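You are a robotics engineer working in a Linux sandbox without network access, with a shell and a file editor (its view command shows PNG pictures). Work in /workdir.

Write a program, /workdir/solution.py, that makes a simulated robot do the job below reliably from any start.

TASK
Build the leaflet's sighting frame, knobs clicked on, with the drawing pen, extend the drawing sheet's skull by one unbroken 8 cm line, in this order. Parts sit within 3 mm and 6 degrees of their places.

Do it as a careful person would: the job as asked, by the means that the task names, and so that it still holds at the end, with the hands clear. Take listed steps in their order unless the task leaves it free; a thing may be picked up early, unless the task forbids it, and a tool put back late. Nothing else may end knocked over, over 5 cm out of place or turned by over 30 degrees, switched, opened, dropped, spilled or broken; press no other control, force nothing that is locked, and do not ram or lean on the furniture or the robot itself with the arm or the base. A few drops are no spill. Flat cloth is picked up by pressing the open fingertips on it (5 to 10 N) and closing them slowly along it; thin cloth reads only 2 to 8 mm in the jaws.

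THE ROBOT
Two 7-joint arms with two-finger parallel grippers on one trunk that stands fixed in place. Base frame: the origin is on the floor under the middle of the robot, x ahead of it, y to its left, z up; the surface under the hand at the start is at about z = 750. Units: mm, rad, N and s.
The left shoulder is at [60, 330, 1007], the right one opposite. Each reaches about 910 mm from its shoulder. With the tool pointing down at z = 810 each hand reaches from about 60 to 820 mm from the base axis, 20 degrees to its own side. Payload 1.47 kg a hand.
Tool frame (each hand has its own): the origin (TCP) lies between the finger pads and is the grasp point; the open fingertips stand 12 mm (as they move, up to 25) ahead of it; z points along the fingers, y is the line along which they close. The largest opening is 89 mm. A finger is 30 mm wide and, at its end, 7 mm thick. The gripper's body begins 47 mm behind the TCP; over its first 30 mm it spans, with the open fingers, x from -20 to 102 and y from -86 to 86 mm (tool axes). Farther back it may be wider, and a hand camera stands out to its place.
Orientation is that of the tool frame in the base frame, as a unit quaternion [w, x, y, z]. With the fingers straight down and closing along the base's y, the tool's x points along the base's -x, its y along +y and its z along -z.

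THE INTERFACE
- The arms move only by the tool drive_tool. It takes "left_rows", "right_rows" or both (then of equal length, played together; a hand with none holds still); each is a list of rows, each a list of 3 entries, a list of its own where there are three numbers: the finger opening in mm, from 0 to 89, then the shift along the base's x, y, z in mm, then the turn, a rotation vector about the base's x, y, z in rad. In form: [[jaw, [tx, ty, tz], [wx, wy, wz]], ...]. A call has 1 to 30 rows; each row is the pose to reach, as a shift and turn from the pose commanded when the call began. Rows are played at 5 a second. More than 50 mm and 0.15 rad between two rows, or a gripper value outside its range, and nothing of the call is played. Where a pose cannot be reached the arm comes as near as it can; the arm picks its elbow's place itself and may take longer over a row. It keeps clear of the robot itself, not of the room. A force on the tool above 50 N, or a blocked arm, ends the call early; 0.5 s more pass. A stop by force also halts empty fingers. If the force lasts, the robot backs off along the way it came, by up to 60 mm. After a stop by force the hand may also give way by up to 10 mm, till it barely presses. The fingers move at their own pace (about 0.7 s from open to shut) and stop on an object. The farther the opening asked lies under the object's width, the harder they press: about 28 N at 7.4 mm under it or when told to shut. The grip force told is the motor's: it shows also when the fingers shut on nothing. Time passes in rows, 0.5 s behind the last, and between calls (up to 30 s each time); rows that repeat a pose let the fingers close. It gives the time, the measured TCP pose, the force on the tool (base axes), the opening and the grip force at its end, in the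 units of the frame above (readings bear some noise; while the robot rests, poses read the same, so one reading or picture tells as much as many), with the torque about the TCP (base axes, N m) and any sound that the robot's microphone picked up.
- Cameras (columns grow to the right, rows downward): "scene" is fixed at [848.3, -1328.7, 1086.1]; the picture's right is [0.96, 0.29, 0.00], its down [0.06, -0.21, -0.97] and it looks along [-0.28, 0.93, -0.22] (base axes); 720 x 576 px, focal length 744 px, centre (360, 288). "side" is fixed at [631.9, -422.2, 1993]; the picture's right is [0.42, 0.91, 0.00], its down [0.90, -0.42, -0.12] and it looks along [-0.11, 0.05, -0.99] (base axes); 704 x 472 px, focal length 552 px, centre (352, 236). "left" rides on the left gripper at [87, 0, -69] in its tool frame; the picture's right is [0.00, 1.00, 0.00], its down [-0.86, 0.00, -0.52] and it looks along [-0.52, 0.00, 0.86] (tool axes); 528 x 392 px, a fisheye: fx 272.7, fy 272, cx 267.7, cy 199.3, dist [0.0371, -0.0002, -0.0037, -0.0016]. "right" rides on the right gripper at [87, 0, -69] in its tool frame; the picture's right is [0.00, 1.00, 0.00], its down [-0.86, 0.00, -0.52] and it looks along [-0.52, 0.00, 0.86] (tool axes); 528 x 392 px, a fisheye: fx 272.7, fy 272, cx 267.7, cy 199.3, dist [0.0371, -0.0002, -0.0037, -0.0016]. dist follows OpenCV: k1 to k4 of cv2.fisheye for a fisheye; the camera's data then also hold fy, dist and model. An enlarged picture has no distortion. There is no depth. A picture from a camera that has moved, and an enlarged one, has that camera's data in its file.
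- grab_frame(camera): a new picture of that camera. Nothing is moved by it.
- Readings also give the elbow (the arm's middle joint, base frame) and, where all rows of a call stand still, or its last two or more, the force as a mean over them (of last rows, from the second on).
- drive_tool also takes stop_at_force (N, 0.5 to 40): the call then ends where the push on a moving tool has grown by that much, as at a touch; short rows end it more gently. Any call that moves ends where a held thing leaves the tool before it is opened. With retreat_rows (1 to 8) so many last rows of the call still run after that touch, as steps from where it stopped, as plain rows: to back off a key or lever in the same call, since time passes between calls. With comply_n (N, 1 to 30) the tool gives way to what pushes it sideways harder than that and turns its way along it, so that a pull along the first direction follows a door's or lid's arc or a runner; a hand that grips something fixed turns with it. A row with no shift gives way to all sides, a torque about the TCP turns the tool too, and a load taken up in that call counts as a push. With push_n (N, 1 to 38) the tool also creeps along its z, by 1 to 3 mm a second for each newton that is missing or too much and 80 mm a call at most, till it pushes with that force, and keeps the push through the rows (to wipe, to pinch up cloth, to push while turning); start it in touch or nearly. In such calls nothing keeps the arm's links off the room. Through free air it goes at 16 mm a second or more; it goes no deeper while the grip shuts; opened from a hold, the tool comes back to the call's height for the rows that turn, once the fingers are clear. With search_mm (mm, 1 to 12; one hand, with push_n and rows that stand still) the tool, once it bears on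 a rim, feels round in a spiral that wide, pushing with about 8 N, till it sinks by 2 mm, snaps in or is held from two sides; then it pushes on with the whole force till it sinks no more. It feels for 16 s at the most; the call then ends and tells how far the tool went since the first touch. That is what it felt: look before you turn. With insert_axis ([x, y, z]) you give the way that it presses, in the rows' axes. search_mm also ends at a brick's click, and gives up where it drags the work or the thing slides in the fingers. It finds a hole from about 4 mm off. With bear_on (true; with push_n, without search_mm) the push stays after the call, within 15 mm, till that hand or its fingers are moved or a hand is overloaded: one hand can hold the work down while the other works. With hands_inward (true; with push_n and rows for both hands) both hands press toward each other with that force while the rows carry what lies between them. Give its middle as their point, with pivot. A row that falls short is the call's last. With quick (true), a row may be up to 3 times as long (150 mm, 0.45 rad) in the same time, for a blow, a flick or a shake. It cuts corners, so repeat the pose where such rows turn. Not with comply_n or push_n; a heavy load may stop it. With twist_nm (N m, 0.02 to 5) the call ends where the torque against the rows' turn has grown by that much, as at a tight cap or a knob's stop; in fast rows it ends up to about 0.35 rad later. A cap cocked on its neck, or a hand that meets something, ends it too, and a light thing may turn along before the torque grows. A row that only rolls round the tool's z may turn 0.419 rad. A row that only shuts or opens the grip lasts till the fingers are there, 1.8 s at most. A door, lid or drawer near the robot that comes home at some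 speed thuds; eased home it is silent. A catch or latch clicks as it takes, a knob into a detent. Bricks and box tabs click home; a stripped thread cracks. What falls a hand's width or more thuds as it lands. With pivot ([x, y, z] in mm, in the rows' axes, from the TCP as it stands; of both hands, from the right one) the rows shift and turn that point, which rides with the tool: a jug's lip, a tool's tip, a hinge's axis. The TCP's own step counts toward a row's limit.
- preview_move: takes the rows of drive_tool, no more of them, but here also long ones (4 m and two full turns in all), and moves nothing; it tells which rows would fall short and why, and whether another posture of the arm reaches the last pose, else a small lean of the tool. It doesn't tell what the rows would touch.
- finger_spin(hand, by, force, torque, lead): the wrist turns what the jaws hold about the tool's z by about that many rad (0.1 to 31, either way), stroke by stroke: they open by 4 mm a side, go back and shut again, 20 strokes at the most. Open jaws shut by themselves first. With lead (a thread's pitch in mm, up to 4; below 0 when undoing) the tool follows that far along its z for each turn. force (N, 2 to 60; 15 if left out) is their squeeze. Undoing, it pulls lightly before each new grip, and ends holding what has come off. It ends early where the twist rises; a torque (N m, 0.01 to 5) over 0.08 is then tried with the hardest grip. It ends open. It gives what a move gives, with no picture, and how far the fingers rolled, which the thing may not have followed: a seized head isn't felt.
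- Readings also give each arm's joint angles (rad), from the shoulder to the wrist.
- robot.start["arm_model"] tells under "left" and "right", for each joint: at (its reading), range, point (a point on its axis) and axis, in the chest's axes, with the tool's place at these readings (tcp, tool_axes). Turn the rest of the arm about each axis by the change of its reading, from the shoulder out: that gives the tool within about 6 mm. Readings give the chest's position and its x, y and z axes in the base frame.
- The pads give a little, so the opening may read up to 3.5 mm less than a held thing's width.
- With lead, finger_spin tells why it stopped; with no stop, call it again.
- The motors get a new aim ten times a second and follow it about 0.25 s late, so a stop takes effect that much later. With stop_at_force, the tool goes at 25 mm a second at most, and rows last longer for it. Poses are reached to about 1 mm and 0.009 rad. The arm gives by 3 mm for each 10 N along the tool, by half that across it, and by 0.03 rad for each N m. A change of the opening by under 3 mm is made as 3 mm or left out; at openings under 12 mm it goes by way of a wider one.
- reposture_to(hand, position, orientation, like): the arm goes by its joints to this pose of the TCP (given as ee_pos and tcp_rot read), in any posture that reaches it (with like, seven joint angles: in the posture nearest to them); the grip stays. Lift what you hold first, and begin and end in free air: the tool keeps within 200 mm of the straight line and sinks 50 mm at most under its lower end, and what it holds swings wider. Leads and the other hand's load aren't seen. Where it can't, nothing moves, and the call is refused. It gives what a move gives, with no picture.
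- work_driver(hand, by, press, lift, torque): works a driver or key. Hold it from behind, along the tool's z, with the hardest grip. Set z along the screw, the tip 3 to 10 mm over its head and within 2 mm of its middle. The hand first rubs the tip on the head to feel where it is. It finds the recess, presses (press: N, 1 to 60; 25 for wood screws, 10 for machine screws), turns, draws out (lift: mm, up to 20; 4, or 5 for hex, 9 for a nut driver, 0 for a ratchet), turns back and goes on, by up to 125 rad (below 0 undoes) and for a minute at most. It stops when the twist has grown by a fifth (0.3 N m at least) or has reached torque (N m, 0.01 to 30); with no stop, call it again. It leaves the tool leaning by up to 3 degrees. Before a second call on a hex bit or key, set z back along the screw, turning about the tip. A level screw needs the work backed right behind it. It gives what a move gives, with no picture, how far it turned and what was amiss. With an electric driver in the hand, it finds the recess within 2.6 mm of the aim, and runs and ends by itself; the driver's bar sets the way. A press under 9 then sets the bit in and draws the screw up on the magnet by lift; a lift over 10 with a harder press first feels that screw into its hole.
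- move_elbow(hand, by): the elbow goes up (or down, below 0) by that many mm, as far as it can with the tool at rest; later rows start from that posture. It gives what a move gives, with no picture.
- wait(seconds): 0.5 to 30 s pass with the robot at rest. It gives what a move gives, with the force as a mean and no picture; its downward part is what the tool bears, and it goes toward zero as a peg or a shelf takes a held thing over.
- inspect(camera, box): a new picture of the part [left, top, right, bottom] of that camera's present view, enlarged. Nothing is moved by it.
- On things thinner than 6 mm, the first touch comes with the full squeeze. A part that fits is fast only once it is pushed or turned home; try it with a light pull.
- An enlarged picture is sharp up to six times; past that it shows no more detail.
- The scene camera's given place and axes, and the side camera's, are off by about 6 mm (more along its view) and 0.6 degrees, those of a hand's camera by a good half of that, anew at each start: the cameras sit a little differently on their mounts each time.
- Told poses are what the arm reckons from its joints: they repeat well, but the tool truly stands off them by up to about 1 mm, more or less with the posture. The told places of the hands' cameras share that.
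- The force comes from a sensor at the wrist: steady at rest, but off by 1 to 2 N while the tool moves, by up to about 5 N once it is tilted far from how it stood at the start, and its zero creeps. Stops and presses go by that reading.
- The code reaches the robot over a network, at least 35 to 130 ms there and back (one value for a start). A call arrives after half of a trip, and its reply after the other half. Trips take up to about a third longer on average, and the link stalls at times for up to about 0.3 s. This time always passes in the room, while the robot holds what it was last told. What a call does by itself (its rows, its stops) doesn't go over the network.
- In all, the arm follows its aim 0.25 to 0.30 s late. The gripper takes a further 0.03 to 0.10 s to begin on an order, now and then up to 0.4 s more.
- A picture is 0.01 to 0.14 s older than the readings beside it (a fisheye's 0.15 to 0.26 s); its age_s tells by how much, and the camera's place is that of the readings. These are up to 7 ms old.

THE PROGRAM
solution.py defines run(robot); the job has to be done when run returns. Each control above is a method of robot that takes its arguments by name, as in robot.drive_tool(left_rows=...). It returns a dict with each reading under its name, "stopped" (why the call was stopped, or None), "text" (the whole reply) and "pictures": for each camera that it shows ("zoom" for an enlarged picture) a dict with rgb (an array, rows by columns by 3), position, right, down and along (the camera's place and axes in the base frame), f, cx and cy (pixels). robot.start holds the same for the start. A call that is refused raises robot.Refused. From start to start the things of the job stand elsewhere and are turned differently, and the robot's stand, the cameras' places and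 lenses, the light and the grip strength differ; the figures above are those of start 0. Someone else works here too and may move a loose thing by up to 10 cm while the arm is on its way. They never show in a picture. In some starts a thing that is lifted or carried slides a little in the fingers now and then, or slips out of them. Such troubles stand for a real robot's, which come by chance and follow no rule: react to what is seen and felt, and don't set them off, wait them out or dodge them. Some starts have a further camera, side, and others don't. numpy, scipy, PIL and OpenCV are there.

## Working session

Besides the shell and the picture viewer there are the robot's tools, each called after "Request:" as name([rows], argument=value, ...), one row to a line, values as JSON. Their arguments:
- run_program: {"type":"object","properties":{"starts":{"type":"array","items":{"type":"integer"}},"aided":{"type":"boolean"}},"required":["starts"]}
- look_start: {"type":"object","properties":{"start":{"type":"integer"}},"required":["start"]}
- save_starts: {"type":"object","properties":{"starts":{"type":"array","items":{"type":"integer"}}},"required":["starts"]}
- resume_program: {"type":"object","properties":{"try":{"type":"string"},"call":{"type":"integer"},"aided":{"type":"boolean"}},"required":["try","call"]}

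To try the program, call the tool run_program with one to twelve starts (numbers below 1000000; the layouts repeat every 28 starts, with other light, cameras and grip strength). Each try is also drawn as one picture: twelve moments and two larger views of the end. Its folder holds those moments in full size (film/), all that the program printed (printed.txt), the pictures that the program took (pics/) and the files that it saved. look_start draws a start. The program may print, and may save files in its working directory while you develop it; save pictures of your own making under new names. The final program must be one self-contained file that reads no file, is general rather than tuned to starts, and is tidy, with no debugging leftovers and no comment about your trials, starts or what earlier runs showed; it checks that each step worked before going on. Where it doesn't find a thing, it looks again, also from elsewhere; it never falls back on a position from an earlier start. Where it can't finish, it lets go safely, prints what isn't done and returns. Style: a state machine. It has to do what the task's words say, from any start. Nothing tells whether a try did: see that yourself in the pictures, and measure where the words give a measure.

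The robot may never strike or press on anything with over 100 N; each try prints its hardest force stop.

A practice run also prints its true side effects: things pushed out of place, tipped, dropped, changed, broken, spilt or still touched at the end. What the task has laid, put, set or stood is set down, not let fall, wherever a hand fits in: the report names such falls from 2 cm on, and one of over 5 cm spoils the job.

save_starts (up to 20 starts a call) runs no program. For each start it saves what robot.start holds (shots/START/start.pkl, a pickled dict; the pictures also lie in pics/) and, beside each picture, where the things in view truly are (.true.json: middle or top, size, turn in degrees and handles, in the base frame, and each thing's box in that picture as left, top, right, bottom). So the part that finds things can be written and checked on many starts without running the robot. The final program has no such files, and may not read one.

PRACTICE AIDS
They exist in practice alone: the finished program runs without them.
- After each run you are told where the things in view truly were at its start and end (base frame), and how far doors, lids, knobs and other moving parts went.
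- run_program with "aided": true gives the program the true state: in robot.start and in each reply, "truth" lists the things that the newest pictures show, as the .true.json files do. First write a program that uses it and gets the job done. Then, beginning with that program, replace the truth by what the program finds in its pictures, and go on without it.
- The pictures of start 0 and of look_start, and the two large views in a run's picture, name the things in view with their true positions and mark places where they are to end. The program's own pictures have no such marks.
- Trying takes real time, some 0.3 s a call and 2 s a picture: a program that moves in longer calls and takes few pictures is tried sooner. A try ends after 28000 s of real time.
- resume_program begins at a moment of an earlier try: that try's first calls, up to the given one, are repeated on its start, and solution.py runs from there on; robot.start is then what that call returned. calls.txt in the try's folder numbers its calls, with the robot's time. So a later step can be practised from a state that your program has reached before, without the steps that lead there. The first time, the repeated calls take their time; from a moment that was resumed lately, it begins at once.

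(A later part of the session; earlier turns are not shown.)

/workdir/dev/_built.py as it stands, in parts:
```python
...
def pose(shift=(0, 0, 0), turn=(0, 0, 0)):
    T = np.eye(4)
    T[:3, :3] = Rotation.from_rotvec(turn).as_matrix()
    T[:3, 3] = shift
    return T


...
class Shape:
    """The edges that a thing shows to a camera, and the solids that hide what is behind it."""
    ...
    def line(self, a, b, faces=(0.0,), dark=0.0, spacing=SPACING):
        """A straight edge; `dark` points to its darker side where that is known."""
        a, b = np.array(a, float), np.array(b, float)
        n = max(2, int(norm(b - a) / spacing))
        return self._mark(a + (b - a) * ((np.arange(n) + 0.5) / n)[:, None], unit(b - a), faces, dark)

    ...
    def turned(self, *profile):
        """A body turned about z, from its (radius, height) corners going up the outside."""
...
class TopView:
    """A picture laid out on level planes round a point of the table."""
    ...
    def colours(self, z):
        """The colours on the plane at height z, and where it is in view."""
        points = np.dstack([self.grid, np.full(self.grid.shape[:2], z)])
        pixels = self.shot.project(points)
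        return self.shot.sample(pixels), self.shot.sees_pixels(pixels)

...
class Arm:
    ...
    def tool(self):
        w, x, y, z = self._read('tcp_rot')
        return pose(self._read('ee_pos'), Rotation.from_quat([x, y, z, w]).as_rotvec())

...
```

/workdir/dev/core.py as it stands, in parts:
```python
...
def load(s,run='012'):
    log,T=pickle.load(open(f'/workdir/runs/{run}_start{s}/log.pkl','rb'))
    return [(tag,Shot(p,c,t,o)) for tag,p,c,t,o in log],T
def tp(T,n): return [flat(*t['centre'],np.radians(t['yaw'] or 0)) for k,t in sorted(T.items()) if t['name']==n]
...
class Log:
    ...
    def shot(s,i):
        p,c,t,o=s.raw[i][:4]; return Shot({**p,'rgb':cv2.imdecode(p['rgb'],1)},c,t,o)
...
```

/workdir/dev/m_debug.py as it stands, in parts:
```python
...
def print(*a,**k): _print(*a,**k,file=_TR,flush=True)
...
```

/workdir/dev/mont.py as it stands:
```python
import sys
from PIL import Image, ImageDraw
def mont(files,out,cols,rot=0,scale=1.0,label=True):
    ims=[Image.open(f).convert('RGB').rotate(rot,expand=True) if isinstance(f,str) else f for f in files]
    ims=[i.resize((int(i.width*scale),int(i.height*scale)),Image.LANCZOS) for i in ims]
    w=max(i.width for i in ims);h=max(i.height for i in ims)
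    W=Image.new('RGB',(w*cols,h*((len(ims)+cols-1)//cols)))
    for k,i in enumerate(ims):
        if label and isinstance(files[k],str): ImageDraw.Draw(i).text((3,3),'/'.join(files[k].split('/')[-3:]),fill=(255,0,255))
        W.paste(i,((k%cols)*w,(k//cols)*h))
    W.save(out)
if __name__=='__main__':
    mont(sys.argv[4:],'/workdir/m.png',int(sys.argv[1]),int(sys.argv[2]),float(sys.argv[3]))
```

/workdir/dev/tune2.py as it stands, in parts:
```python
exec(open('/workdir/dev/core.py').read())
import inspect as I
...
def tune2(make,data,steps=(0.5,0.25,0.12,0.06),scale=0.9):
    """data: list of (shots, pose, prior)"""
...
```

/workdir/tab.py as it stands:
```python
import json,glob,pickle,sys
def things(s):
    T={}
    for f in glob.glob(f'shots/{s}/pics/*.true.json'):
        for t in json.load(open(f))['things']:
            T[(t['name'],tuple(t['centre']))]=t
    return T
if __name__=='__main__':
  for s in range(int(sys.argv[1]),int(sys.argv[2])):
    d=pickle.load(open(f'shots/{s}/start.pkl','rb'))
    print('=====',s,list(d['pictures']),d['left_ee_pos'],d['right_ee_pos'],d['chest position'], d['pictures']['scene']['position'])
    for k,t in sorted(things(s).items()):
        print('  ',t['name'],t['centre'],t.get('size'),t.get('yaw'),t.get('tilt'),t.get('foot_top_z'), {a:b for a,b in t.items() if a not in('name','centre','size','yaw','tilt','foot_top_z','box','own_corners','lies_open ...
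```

View /workdir/m.png

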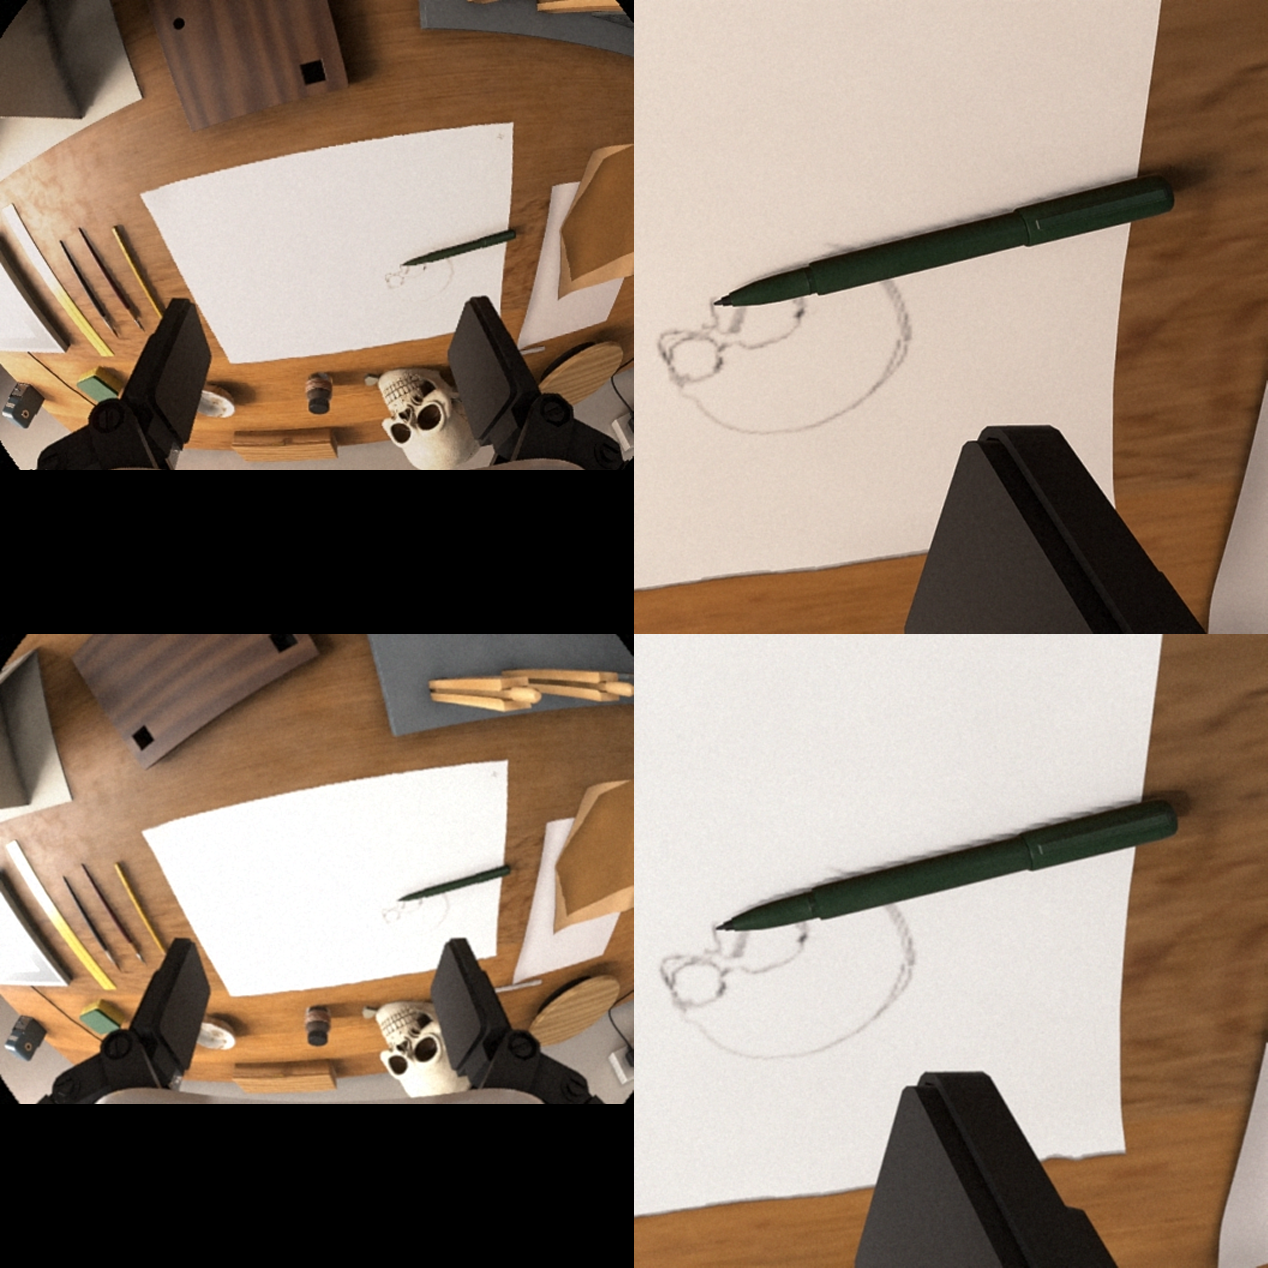

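```bash
cd /workdir; export OMP_NUM_THREADS=1 OPENBLAS_NUM_THREADS=1; cat > /tmp/t1.py <<'E'
exec(open('/workdir/dev/core.py').read())
L=Log('020_start5'); ims=[]
for i in (0,1,2,3,4,5): print(i,L.raw[i][5],L.shot(i).tool[:3,3],L.shot(i).size)
for i,y in ((5,200),(4,-250)):
    v=TopView(L.shot(i),(420,y),330,1.0); c,seen=v.colours(750)
    im=(255*(c/255)**.7).astype(np.uint8); im[~seen]//=3
    for k in range(100,760,100):
        cv2.line(im,(k-420+331,0),(k-420+331,12),(255,0,255)); cv2.putText(im,str(k),(k-420+331,24),0,.4,(255,0,255))
    for k in range(-600,600,100):
        cv2.putText(im,str(k),(2,k-y+331),0,.4,(255,0,255))
    ims.append(Image.fromarray(im))
mont(ims,'m.png',2)
from tab import things
P=set()
for s in range(28):
    t=things(s)
    for n in t if isinstance(t,list) else []:
        pass
print(type(t), list(t)[:30] if isinstance(t,dict) else '')
E
python /tmp/t1.py
```

```text
0 calibrate  [ 445.865  123.976 1026.05 ] [528 528]
1 calibrate  [ 445.865  124.072 1026.05 ] [528 528]
2 calibrate  [ 398.863 -233.255 1047.112] [528 528]
3 calibrate  [ 398.863 -233.257 1047.112] [528 528]
4 survey  [ 399.645 -219.856 1089.628] [528 392]
5 survey  [ 399.878  169.987 1090.523] [528 392]
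<class 'dict'> [('frame base', (401.0, -301.0, 761.0)), ('grooved post', (524.0, 8.0, 836.0)), ('grooved post', (532.0, -66.0, 836.0)), ('bottom rail', (374.0, 138.0, 778.0)), ('grid pane', (507.0, 147.0, 806.0)), ('top rail', (439.0, 135.0, 780.0)), ('sight rod', (461.0, -14.0, 790.0)), ('sight sleeve', (468.0, -78.0, 788.0)), ('peep sight', (366.0, 26.0, 792.0)), ('post knob', (387.0, -32.0, 778.0)), ('post knob', (394.0, -91.0, 778.0)), ('drawing pen', (745.0, -48.0, 756.0)), ('drawing sheet', (750.0, -204.0, 750.0)), ('frame board', (438.0, 54.0, 764.0)), ('brown wrapping paper', (724.0, 253.0, 752.0)), ('pen cap', (745.0, 11.0, 758.0))]
```

View /workdir/m.png

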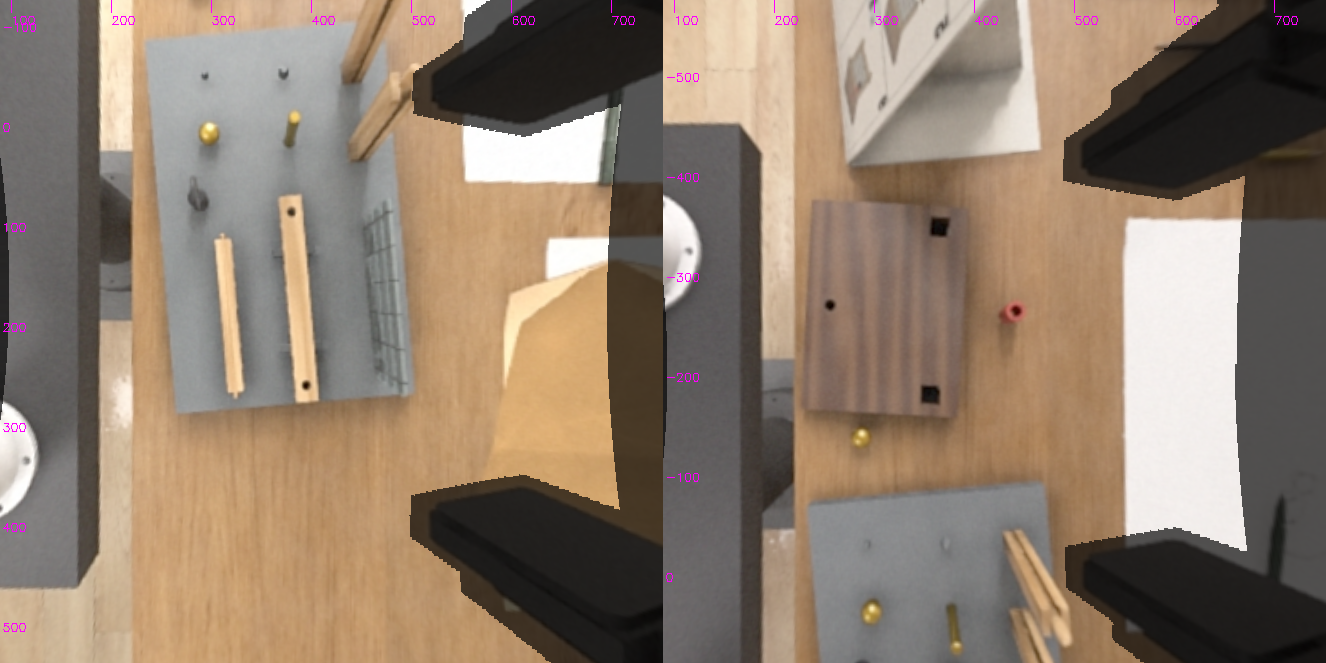

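```bash
cd /workdir; export OMP_NUM_THREADS=1 OPENBLAS_NUM_THREADS=1
dev/pl 020_start1 'approach sight rod' | grep -v -e 'n2 j[0-9]* .0.0 0.0 0.0. ->' | cut -c1-150 | grep -e fit -e insert -e sf -e push -e 'check'; sed -n '/insert knob/,/check knob/p' runs/020_start1/trace.txt | head -24 | cut -c1-150
cat > /tmp/t2.py <<'E'
exec(open('/workdir/dev/tune2.py').read())
def pen(r0=0.4,r1=1.4,r2=2.6,r3=4.2,r4=5,r5=6,r6=6.6,z1=5,z2=7,z3=17,z4=30,z5=101,z6=143,z7=146,r7=4):
    return Shape().turned((0,0),(r0,0),(r1,z1),(r2,z2),(r3,z3),(r4,z4),(r5,z4+0.5),(r5,z5),(r6,z5+0.3),(r6,z6),(r7,z7),(0,z7))
data=[]
for s in (2,8,11,16,19,22):
    log,T=load(s); P=tp(T,'drawing pen')[0]
    P=P@pose(turn=(np.pi/2,0,0))@pose((0,0,-65))
    if P[1,2]<0: P=P@pose((0,0,130),(np.pi,0,0))
    print(P[:3,2],P[:3,3])
    data.append(([sh for t,sh in log if t=='pen'],P,(2,0.2,2,0.003,0.02,0)))
p,ims=tune2(pen,data,steps=(1,0.5,0.25,0.12),scale=1.2)
mont([im.crop((0,130,633,400)) for im in ims[:2]],'m.png',2)
E
python /tmp/t2.py
```

```text
 fit#47 sight rod s=0.77 d=[0.1 -0.5 -0.2] r=[-2 -2 0] at=[411.9 105.8 753.4]
 253 t359 drive r n5 j24 [0.0 0.0 -50.0] {sf: 6} -> [411.6 105.3 822.6] F[0.1 0.5 -0.3] w24.4 g0 
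 fit#48 sight rod s=0.92 d=[1.8 0.0 0.1] r=[0 -1 0] at=[397.3 -79.4 784.3]
 fit#49 base s=0.66 d=[-0.3 0.8 -0.0] r=[-1 0 1] at=[398.5 -133.4 750.0]
 == insert sight rod
 265 t373 drive r n5 j0 [0.0 0.0 -23.0] {sf: 5} -> [398.6 -82.8 823.9] F[0.7 0.6 0.4] w9.9 g28 STOP 5 (right) FORCE 
 == check sight rod
 fit#50 sight rod s=0.83 d=[-0.2 -0.3 -0.1] r=[-4 3 0] at=[398.0 -81.2 754.0]
 fit#51 sight sleeve s=0.68 d=[1.0 0.8 0.4] r=[-0 -0 0] at=[410.1 39.4 768.1]
 274 t385 drive r n5 j32 [0.0 0.0 -50.0] {sf: 6} -> [409.4 38.9 809.3] F[0.3 0.6 -0.1] w32.1 g0 
 fit#52 sight sleeve s=0.77 d=[1.1 -0.2 -0.3] r=[-7 -11 -0] at=[397.4 -81.9 839.0]
 fit#53 base s=0.60 d=[-0.0 -0.1 -0.1] r=[-0 -0 0] at=[398.5 -133.2 749.9]
 fit#54 sight rod s=0.87 d=[0.2 -0.0 0.1] r=[-3 0 -0] at=[398.1 -81.4 754.0]
 == insert sight sleeve
 285 t397 drive r n12 j0 [0.0 0.0 -60.0] {sf: 5} -> [398.8 -82.9 813.4] F[-0.2 0.7 0.6] w17.2 g28 STOP 12 (right) FORCE 
 == check sight sleeve
 fit#55 sight sleeve s=0.74 d=[0.4 -0.1 0.5] r=[-4 -11 -0] at=[398.2 -82.0 772.6]
 fit#56 peep sight s=0.51 d=[0.3 0.5 0.3] r=[-11 -1 -5] at=[324.7 158.8 767.9]
 295 t411 drive r n5 j18 [0.0 0.0 -50.0] {sf: 6} -> [324.8 158.7 817.8] F[0.1 0.1 0.0] w18.1 g0 
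 fit#57 peep sight s=0.78 d=[1.2 0.0 -1.9] r=[-4 14 0] at=[399.6 -81.3 840.9]
 fit#58 base s=0.55 d=[0.7 -1.3 -0.2] r=[-0 -0 -3] at=[397.8 -131.9 749.8]
 fit#59 sight rod s=0.78 d=[0.5 -0.0 0.1] r=[0 0 0] at=[397.8 -80.4 753.9]
 == insert peep sight
 308 t425 drive r n4 j0 [0.0 0.0 -20.0] {sf: 5} -> [397.8 -81.5 861.4] F[-0.1 0.2 1.2] w4.1 g26 STOP 4 (right) FORCE 
 == check peep sight
 fit#60 peep sight s=0.64 d=[0.9 -0.5 1.5] r=[7 4 4] at=[397.4 -81.2 813.5]
  == insert knob
    197 t286 drive r n4 j0 [0.0 0.0 -17.0] {'stop_at_force': 5} -> [477.9 -179.1 936.1] F[0.6 0.3 0.4] w19.6 g28 stopped in row 4 (right hand): FORCE 
  == release knob
    198 t288 drive r n2 j28 [0.0 0.0 0.0]  -> [479.1 -178.8 936.1] F[0.3 0.3 -0.1] w28.0 g0  
    199 t289 drive r n3 j28 [0.0 0.0 60.0]  -> [477.9 -179.4 995.8] F[0.2 0.2 0.0] w28.0 g0  
  == press knob
    200 t290 drive r n2 j0 [0.0 0.0 0.0]  -> [478.0 -179.4 995.6] F[0.1 0.3 0.0] w0.0 g22  
    202 t292 drive r n2 j0 [0.1 0.0 -30.0]  -> [480.3 -179.8 961.3] F[0.2 0.1 -0.7] w0.0 g22  
    203 t294 drive r n4 j0 [0.0 0.0 -16.0] {'stop_at_force': 3} -> [479.3 -179.6 952.6] F[0.2 0.3 0.6] w0.0 g21 stopped in row 4 (right hand): FORCE 
    204 t295 drive r n1 j0 [-0.1 0.2 -3.0]  -> [480.2 -179.3 952.4] F[0.0 0.3 4.9] w0.0 g22  
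    205 t296 drive r n1 j0 [-1.0 -0.1 -3.0]  -> [480.5 -178.8 952.3] F[-0.1 0.1 9.5] w0.0 g22  
    206 t296 drive r n1 j0 [-1.3 -0.6 -3.0]  -> [480.4 -178.8 952.2] F[0.0 0.0 13.6] w0.0 g23  
    207 t297 drive r n1 j0 [-1.2 -0.6 -3.0]  -> [479.7 -179.2 952.3] F[0.4 0.3 17.1] w0.0 g22  
    208 t298 drive r n1 j0 [-0.5 -0.2 -3.0]  -> [480.6 -179.3 952.0] F[-0.3 0.1 21.0] w0.0 g22  
    209 t299 drive r n1 j0 [-1.4 -0.1 -3.0]  -> [479.5 -178.9 951.3] F[-0.3 0.2 24.0] w0.0 g22  {'heard': 'snap'}
    210 t302 drive r n15 j0 [5.5 1.5 55.8]  -> [479.7 -179.5 990.3] F[-0.2 0.4 0.4] w0.0 g21  
  == check knob
  == insert knob
    231 t329 drive r n4 j0 [0.0 0.0 -17.0] {'stop_at_force': 5} -> [317.2 -178.9 936.0] F[0.3 0.0 0.7] w19.2 g28 stopped in row 4 (right hand): FORCE 
  == release knob
    232 t330 drive r n2 j28 [0.0 0.0 0.0]  -> [317.6 -180.0 936.0] F[0.1 0.1 -0.2] w28.0 g0  
    233 t331 drive r n3 j28 [0.0 0.0 60.0]  -> [316.7 -180.0 996.0] F[0.0 0.4 -0.3] w28.0 g0  
  == press knob
    234 t333 drive r n2 j0 [0.0 0.0 0.0]  -> [316.9 -179.7 996.1] F[0.0 0.3 -0.1] w0.0 g23  
[-0.122  0.993  0.   ] [754.922 -89.515 756.   ]
[-0.122  0.993  0.   ] [754.922 -88.515 756.   ]
[-0.122  0.993  0.   ] [704.922 -89.515 756.   ]
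[-0.052  0.999  0.   ] [745.402 -74.911 756.   ]
[-0.122  0.993  0.   ] [704.922 -39.515 756.   ]
[-0.122  0.993  0.   ] [704.922 -89.515 756.   ]
{'r0': -0.1, 'r1': 2.4, 'r2': 2.6, 'r3': 4.2, 'r4': 5.75, 'r5': 5.88, 'r6': 6.1, 'z1': 6.0, 'z2': 7.0, 'z3': 17.0, 'z4': 41.0, 'z5': 100.5, 'z6': 144.5, 'z7': 147.0, 'r7': 4.0} [0.83, 0.81, 0.84, 0.85, 0.83, 0.85]
  off [[1.0, -0.0, -1.2], [1.6, 0.0, -0.3], [0.6, 0.1, 0.9], [1.3, 0.0, 0.4], [-0.2, 0.0, 1.4], [2.9, -0.0, 1.2]]
```

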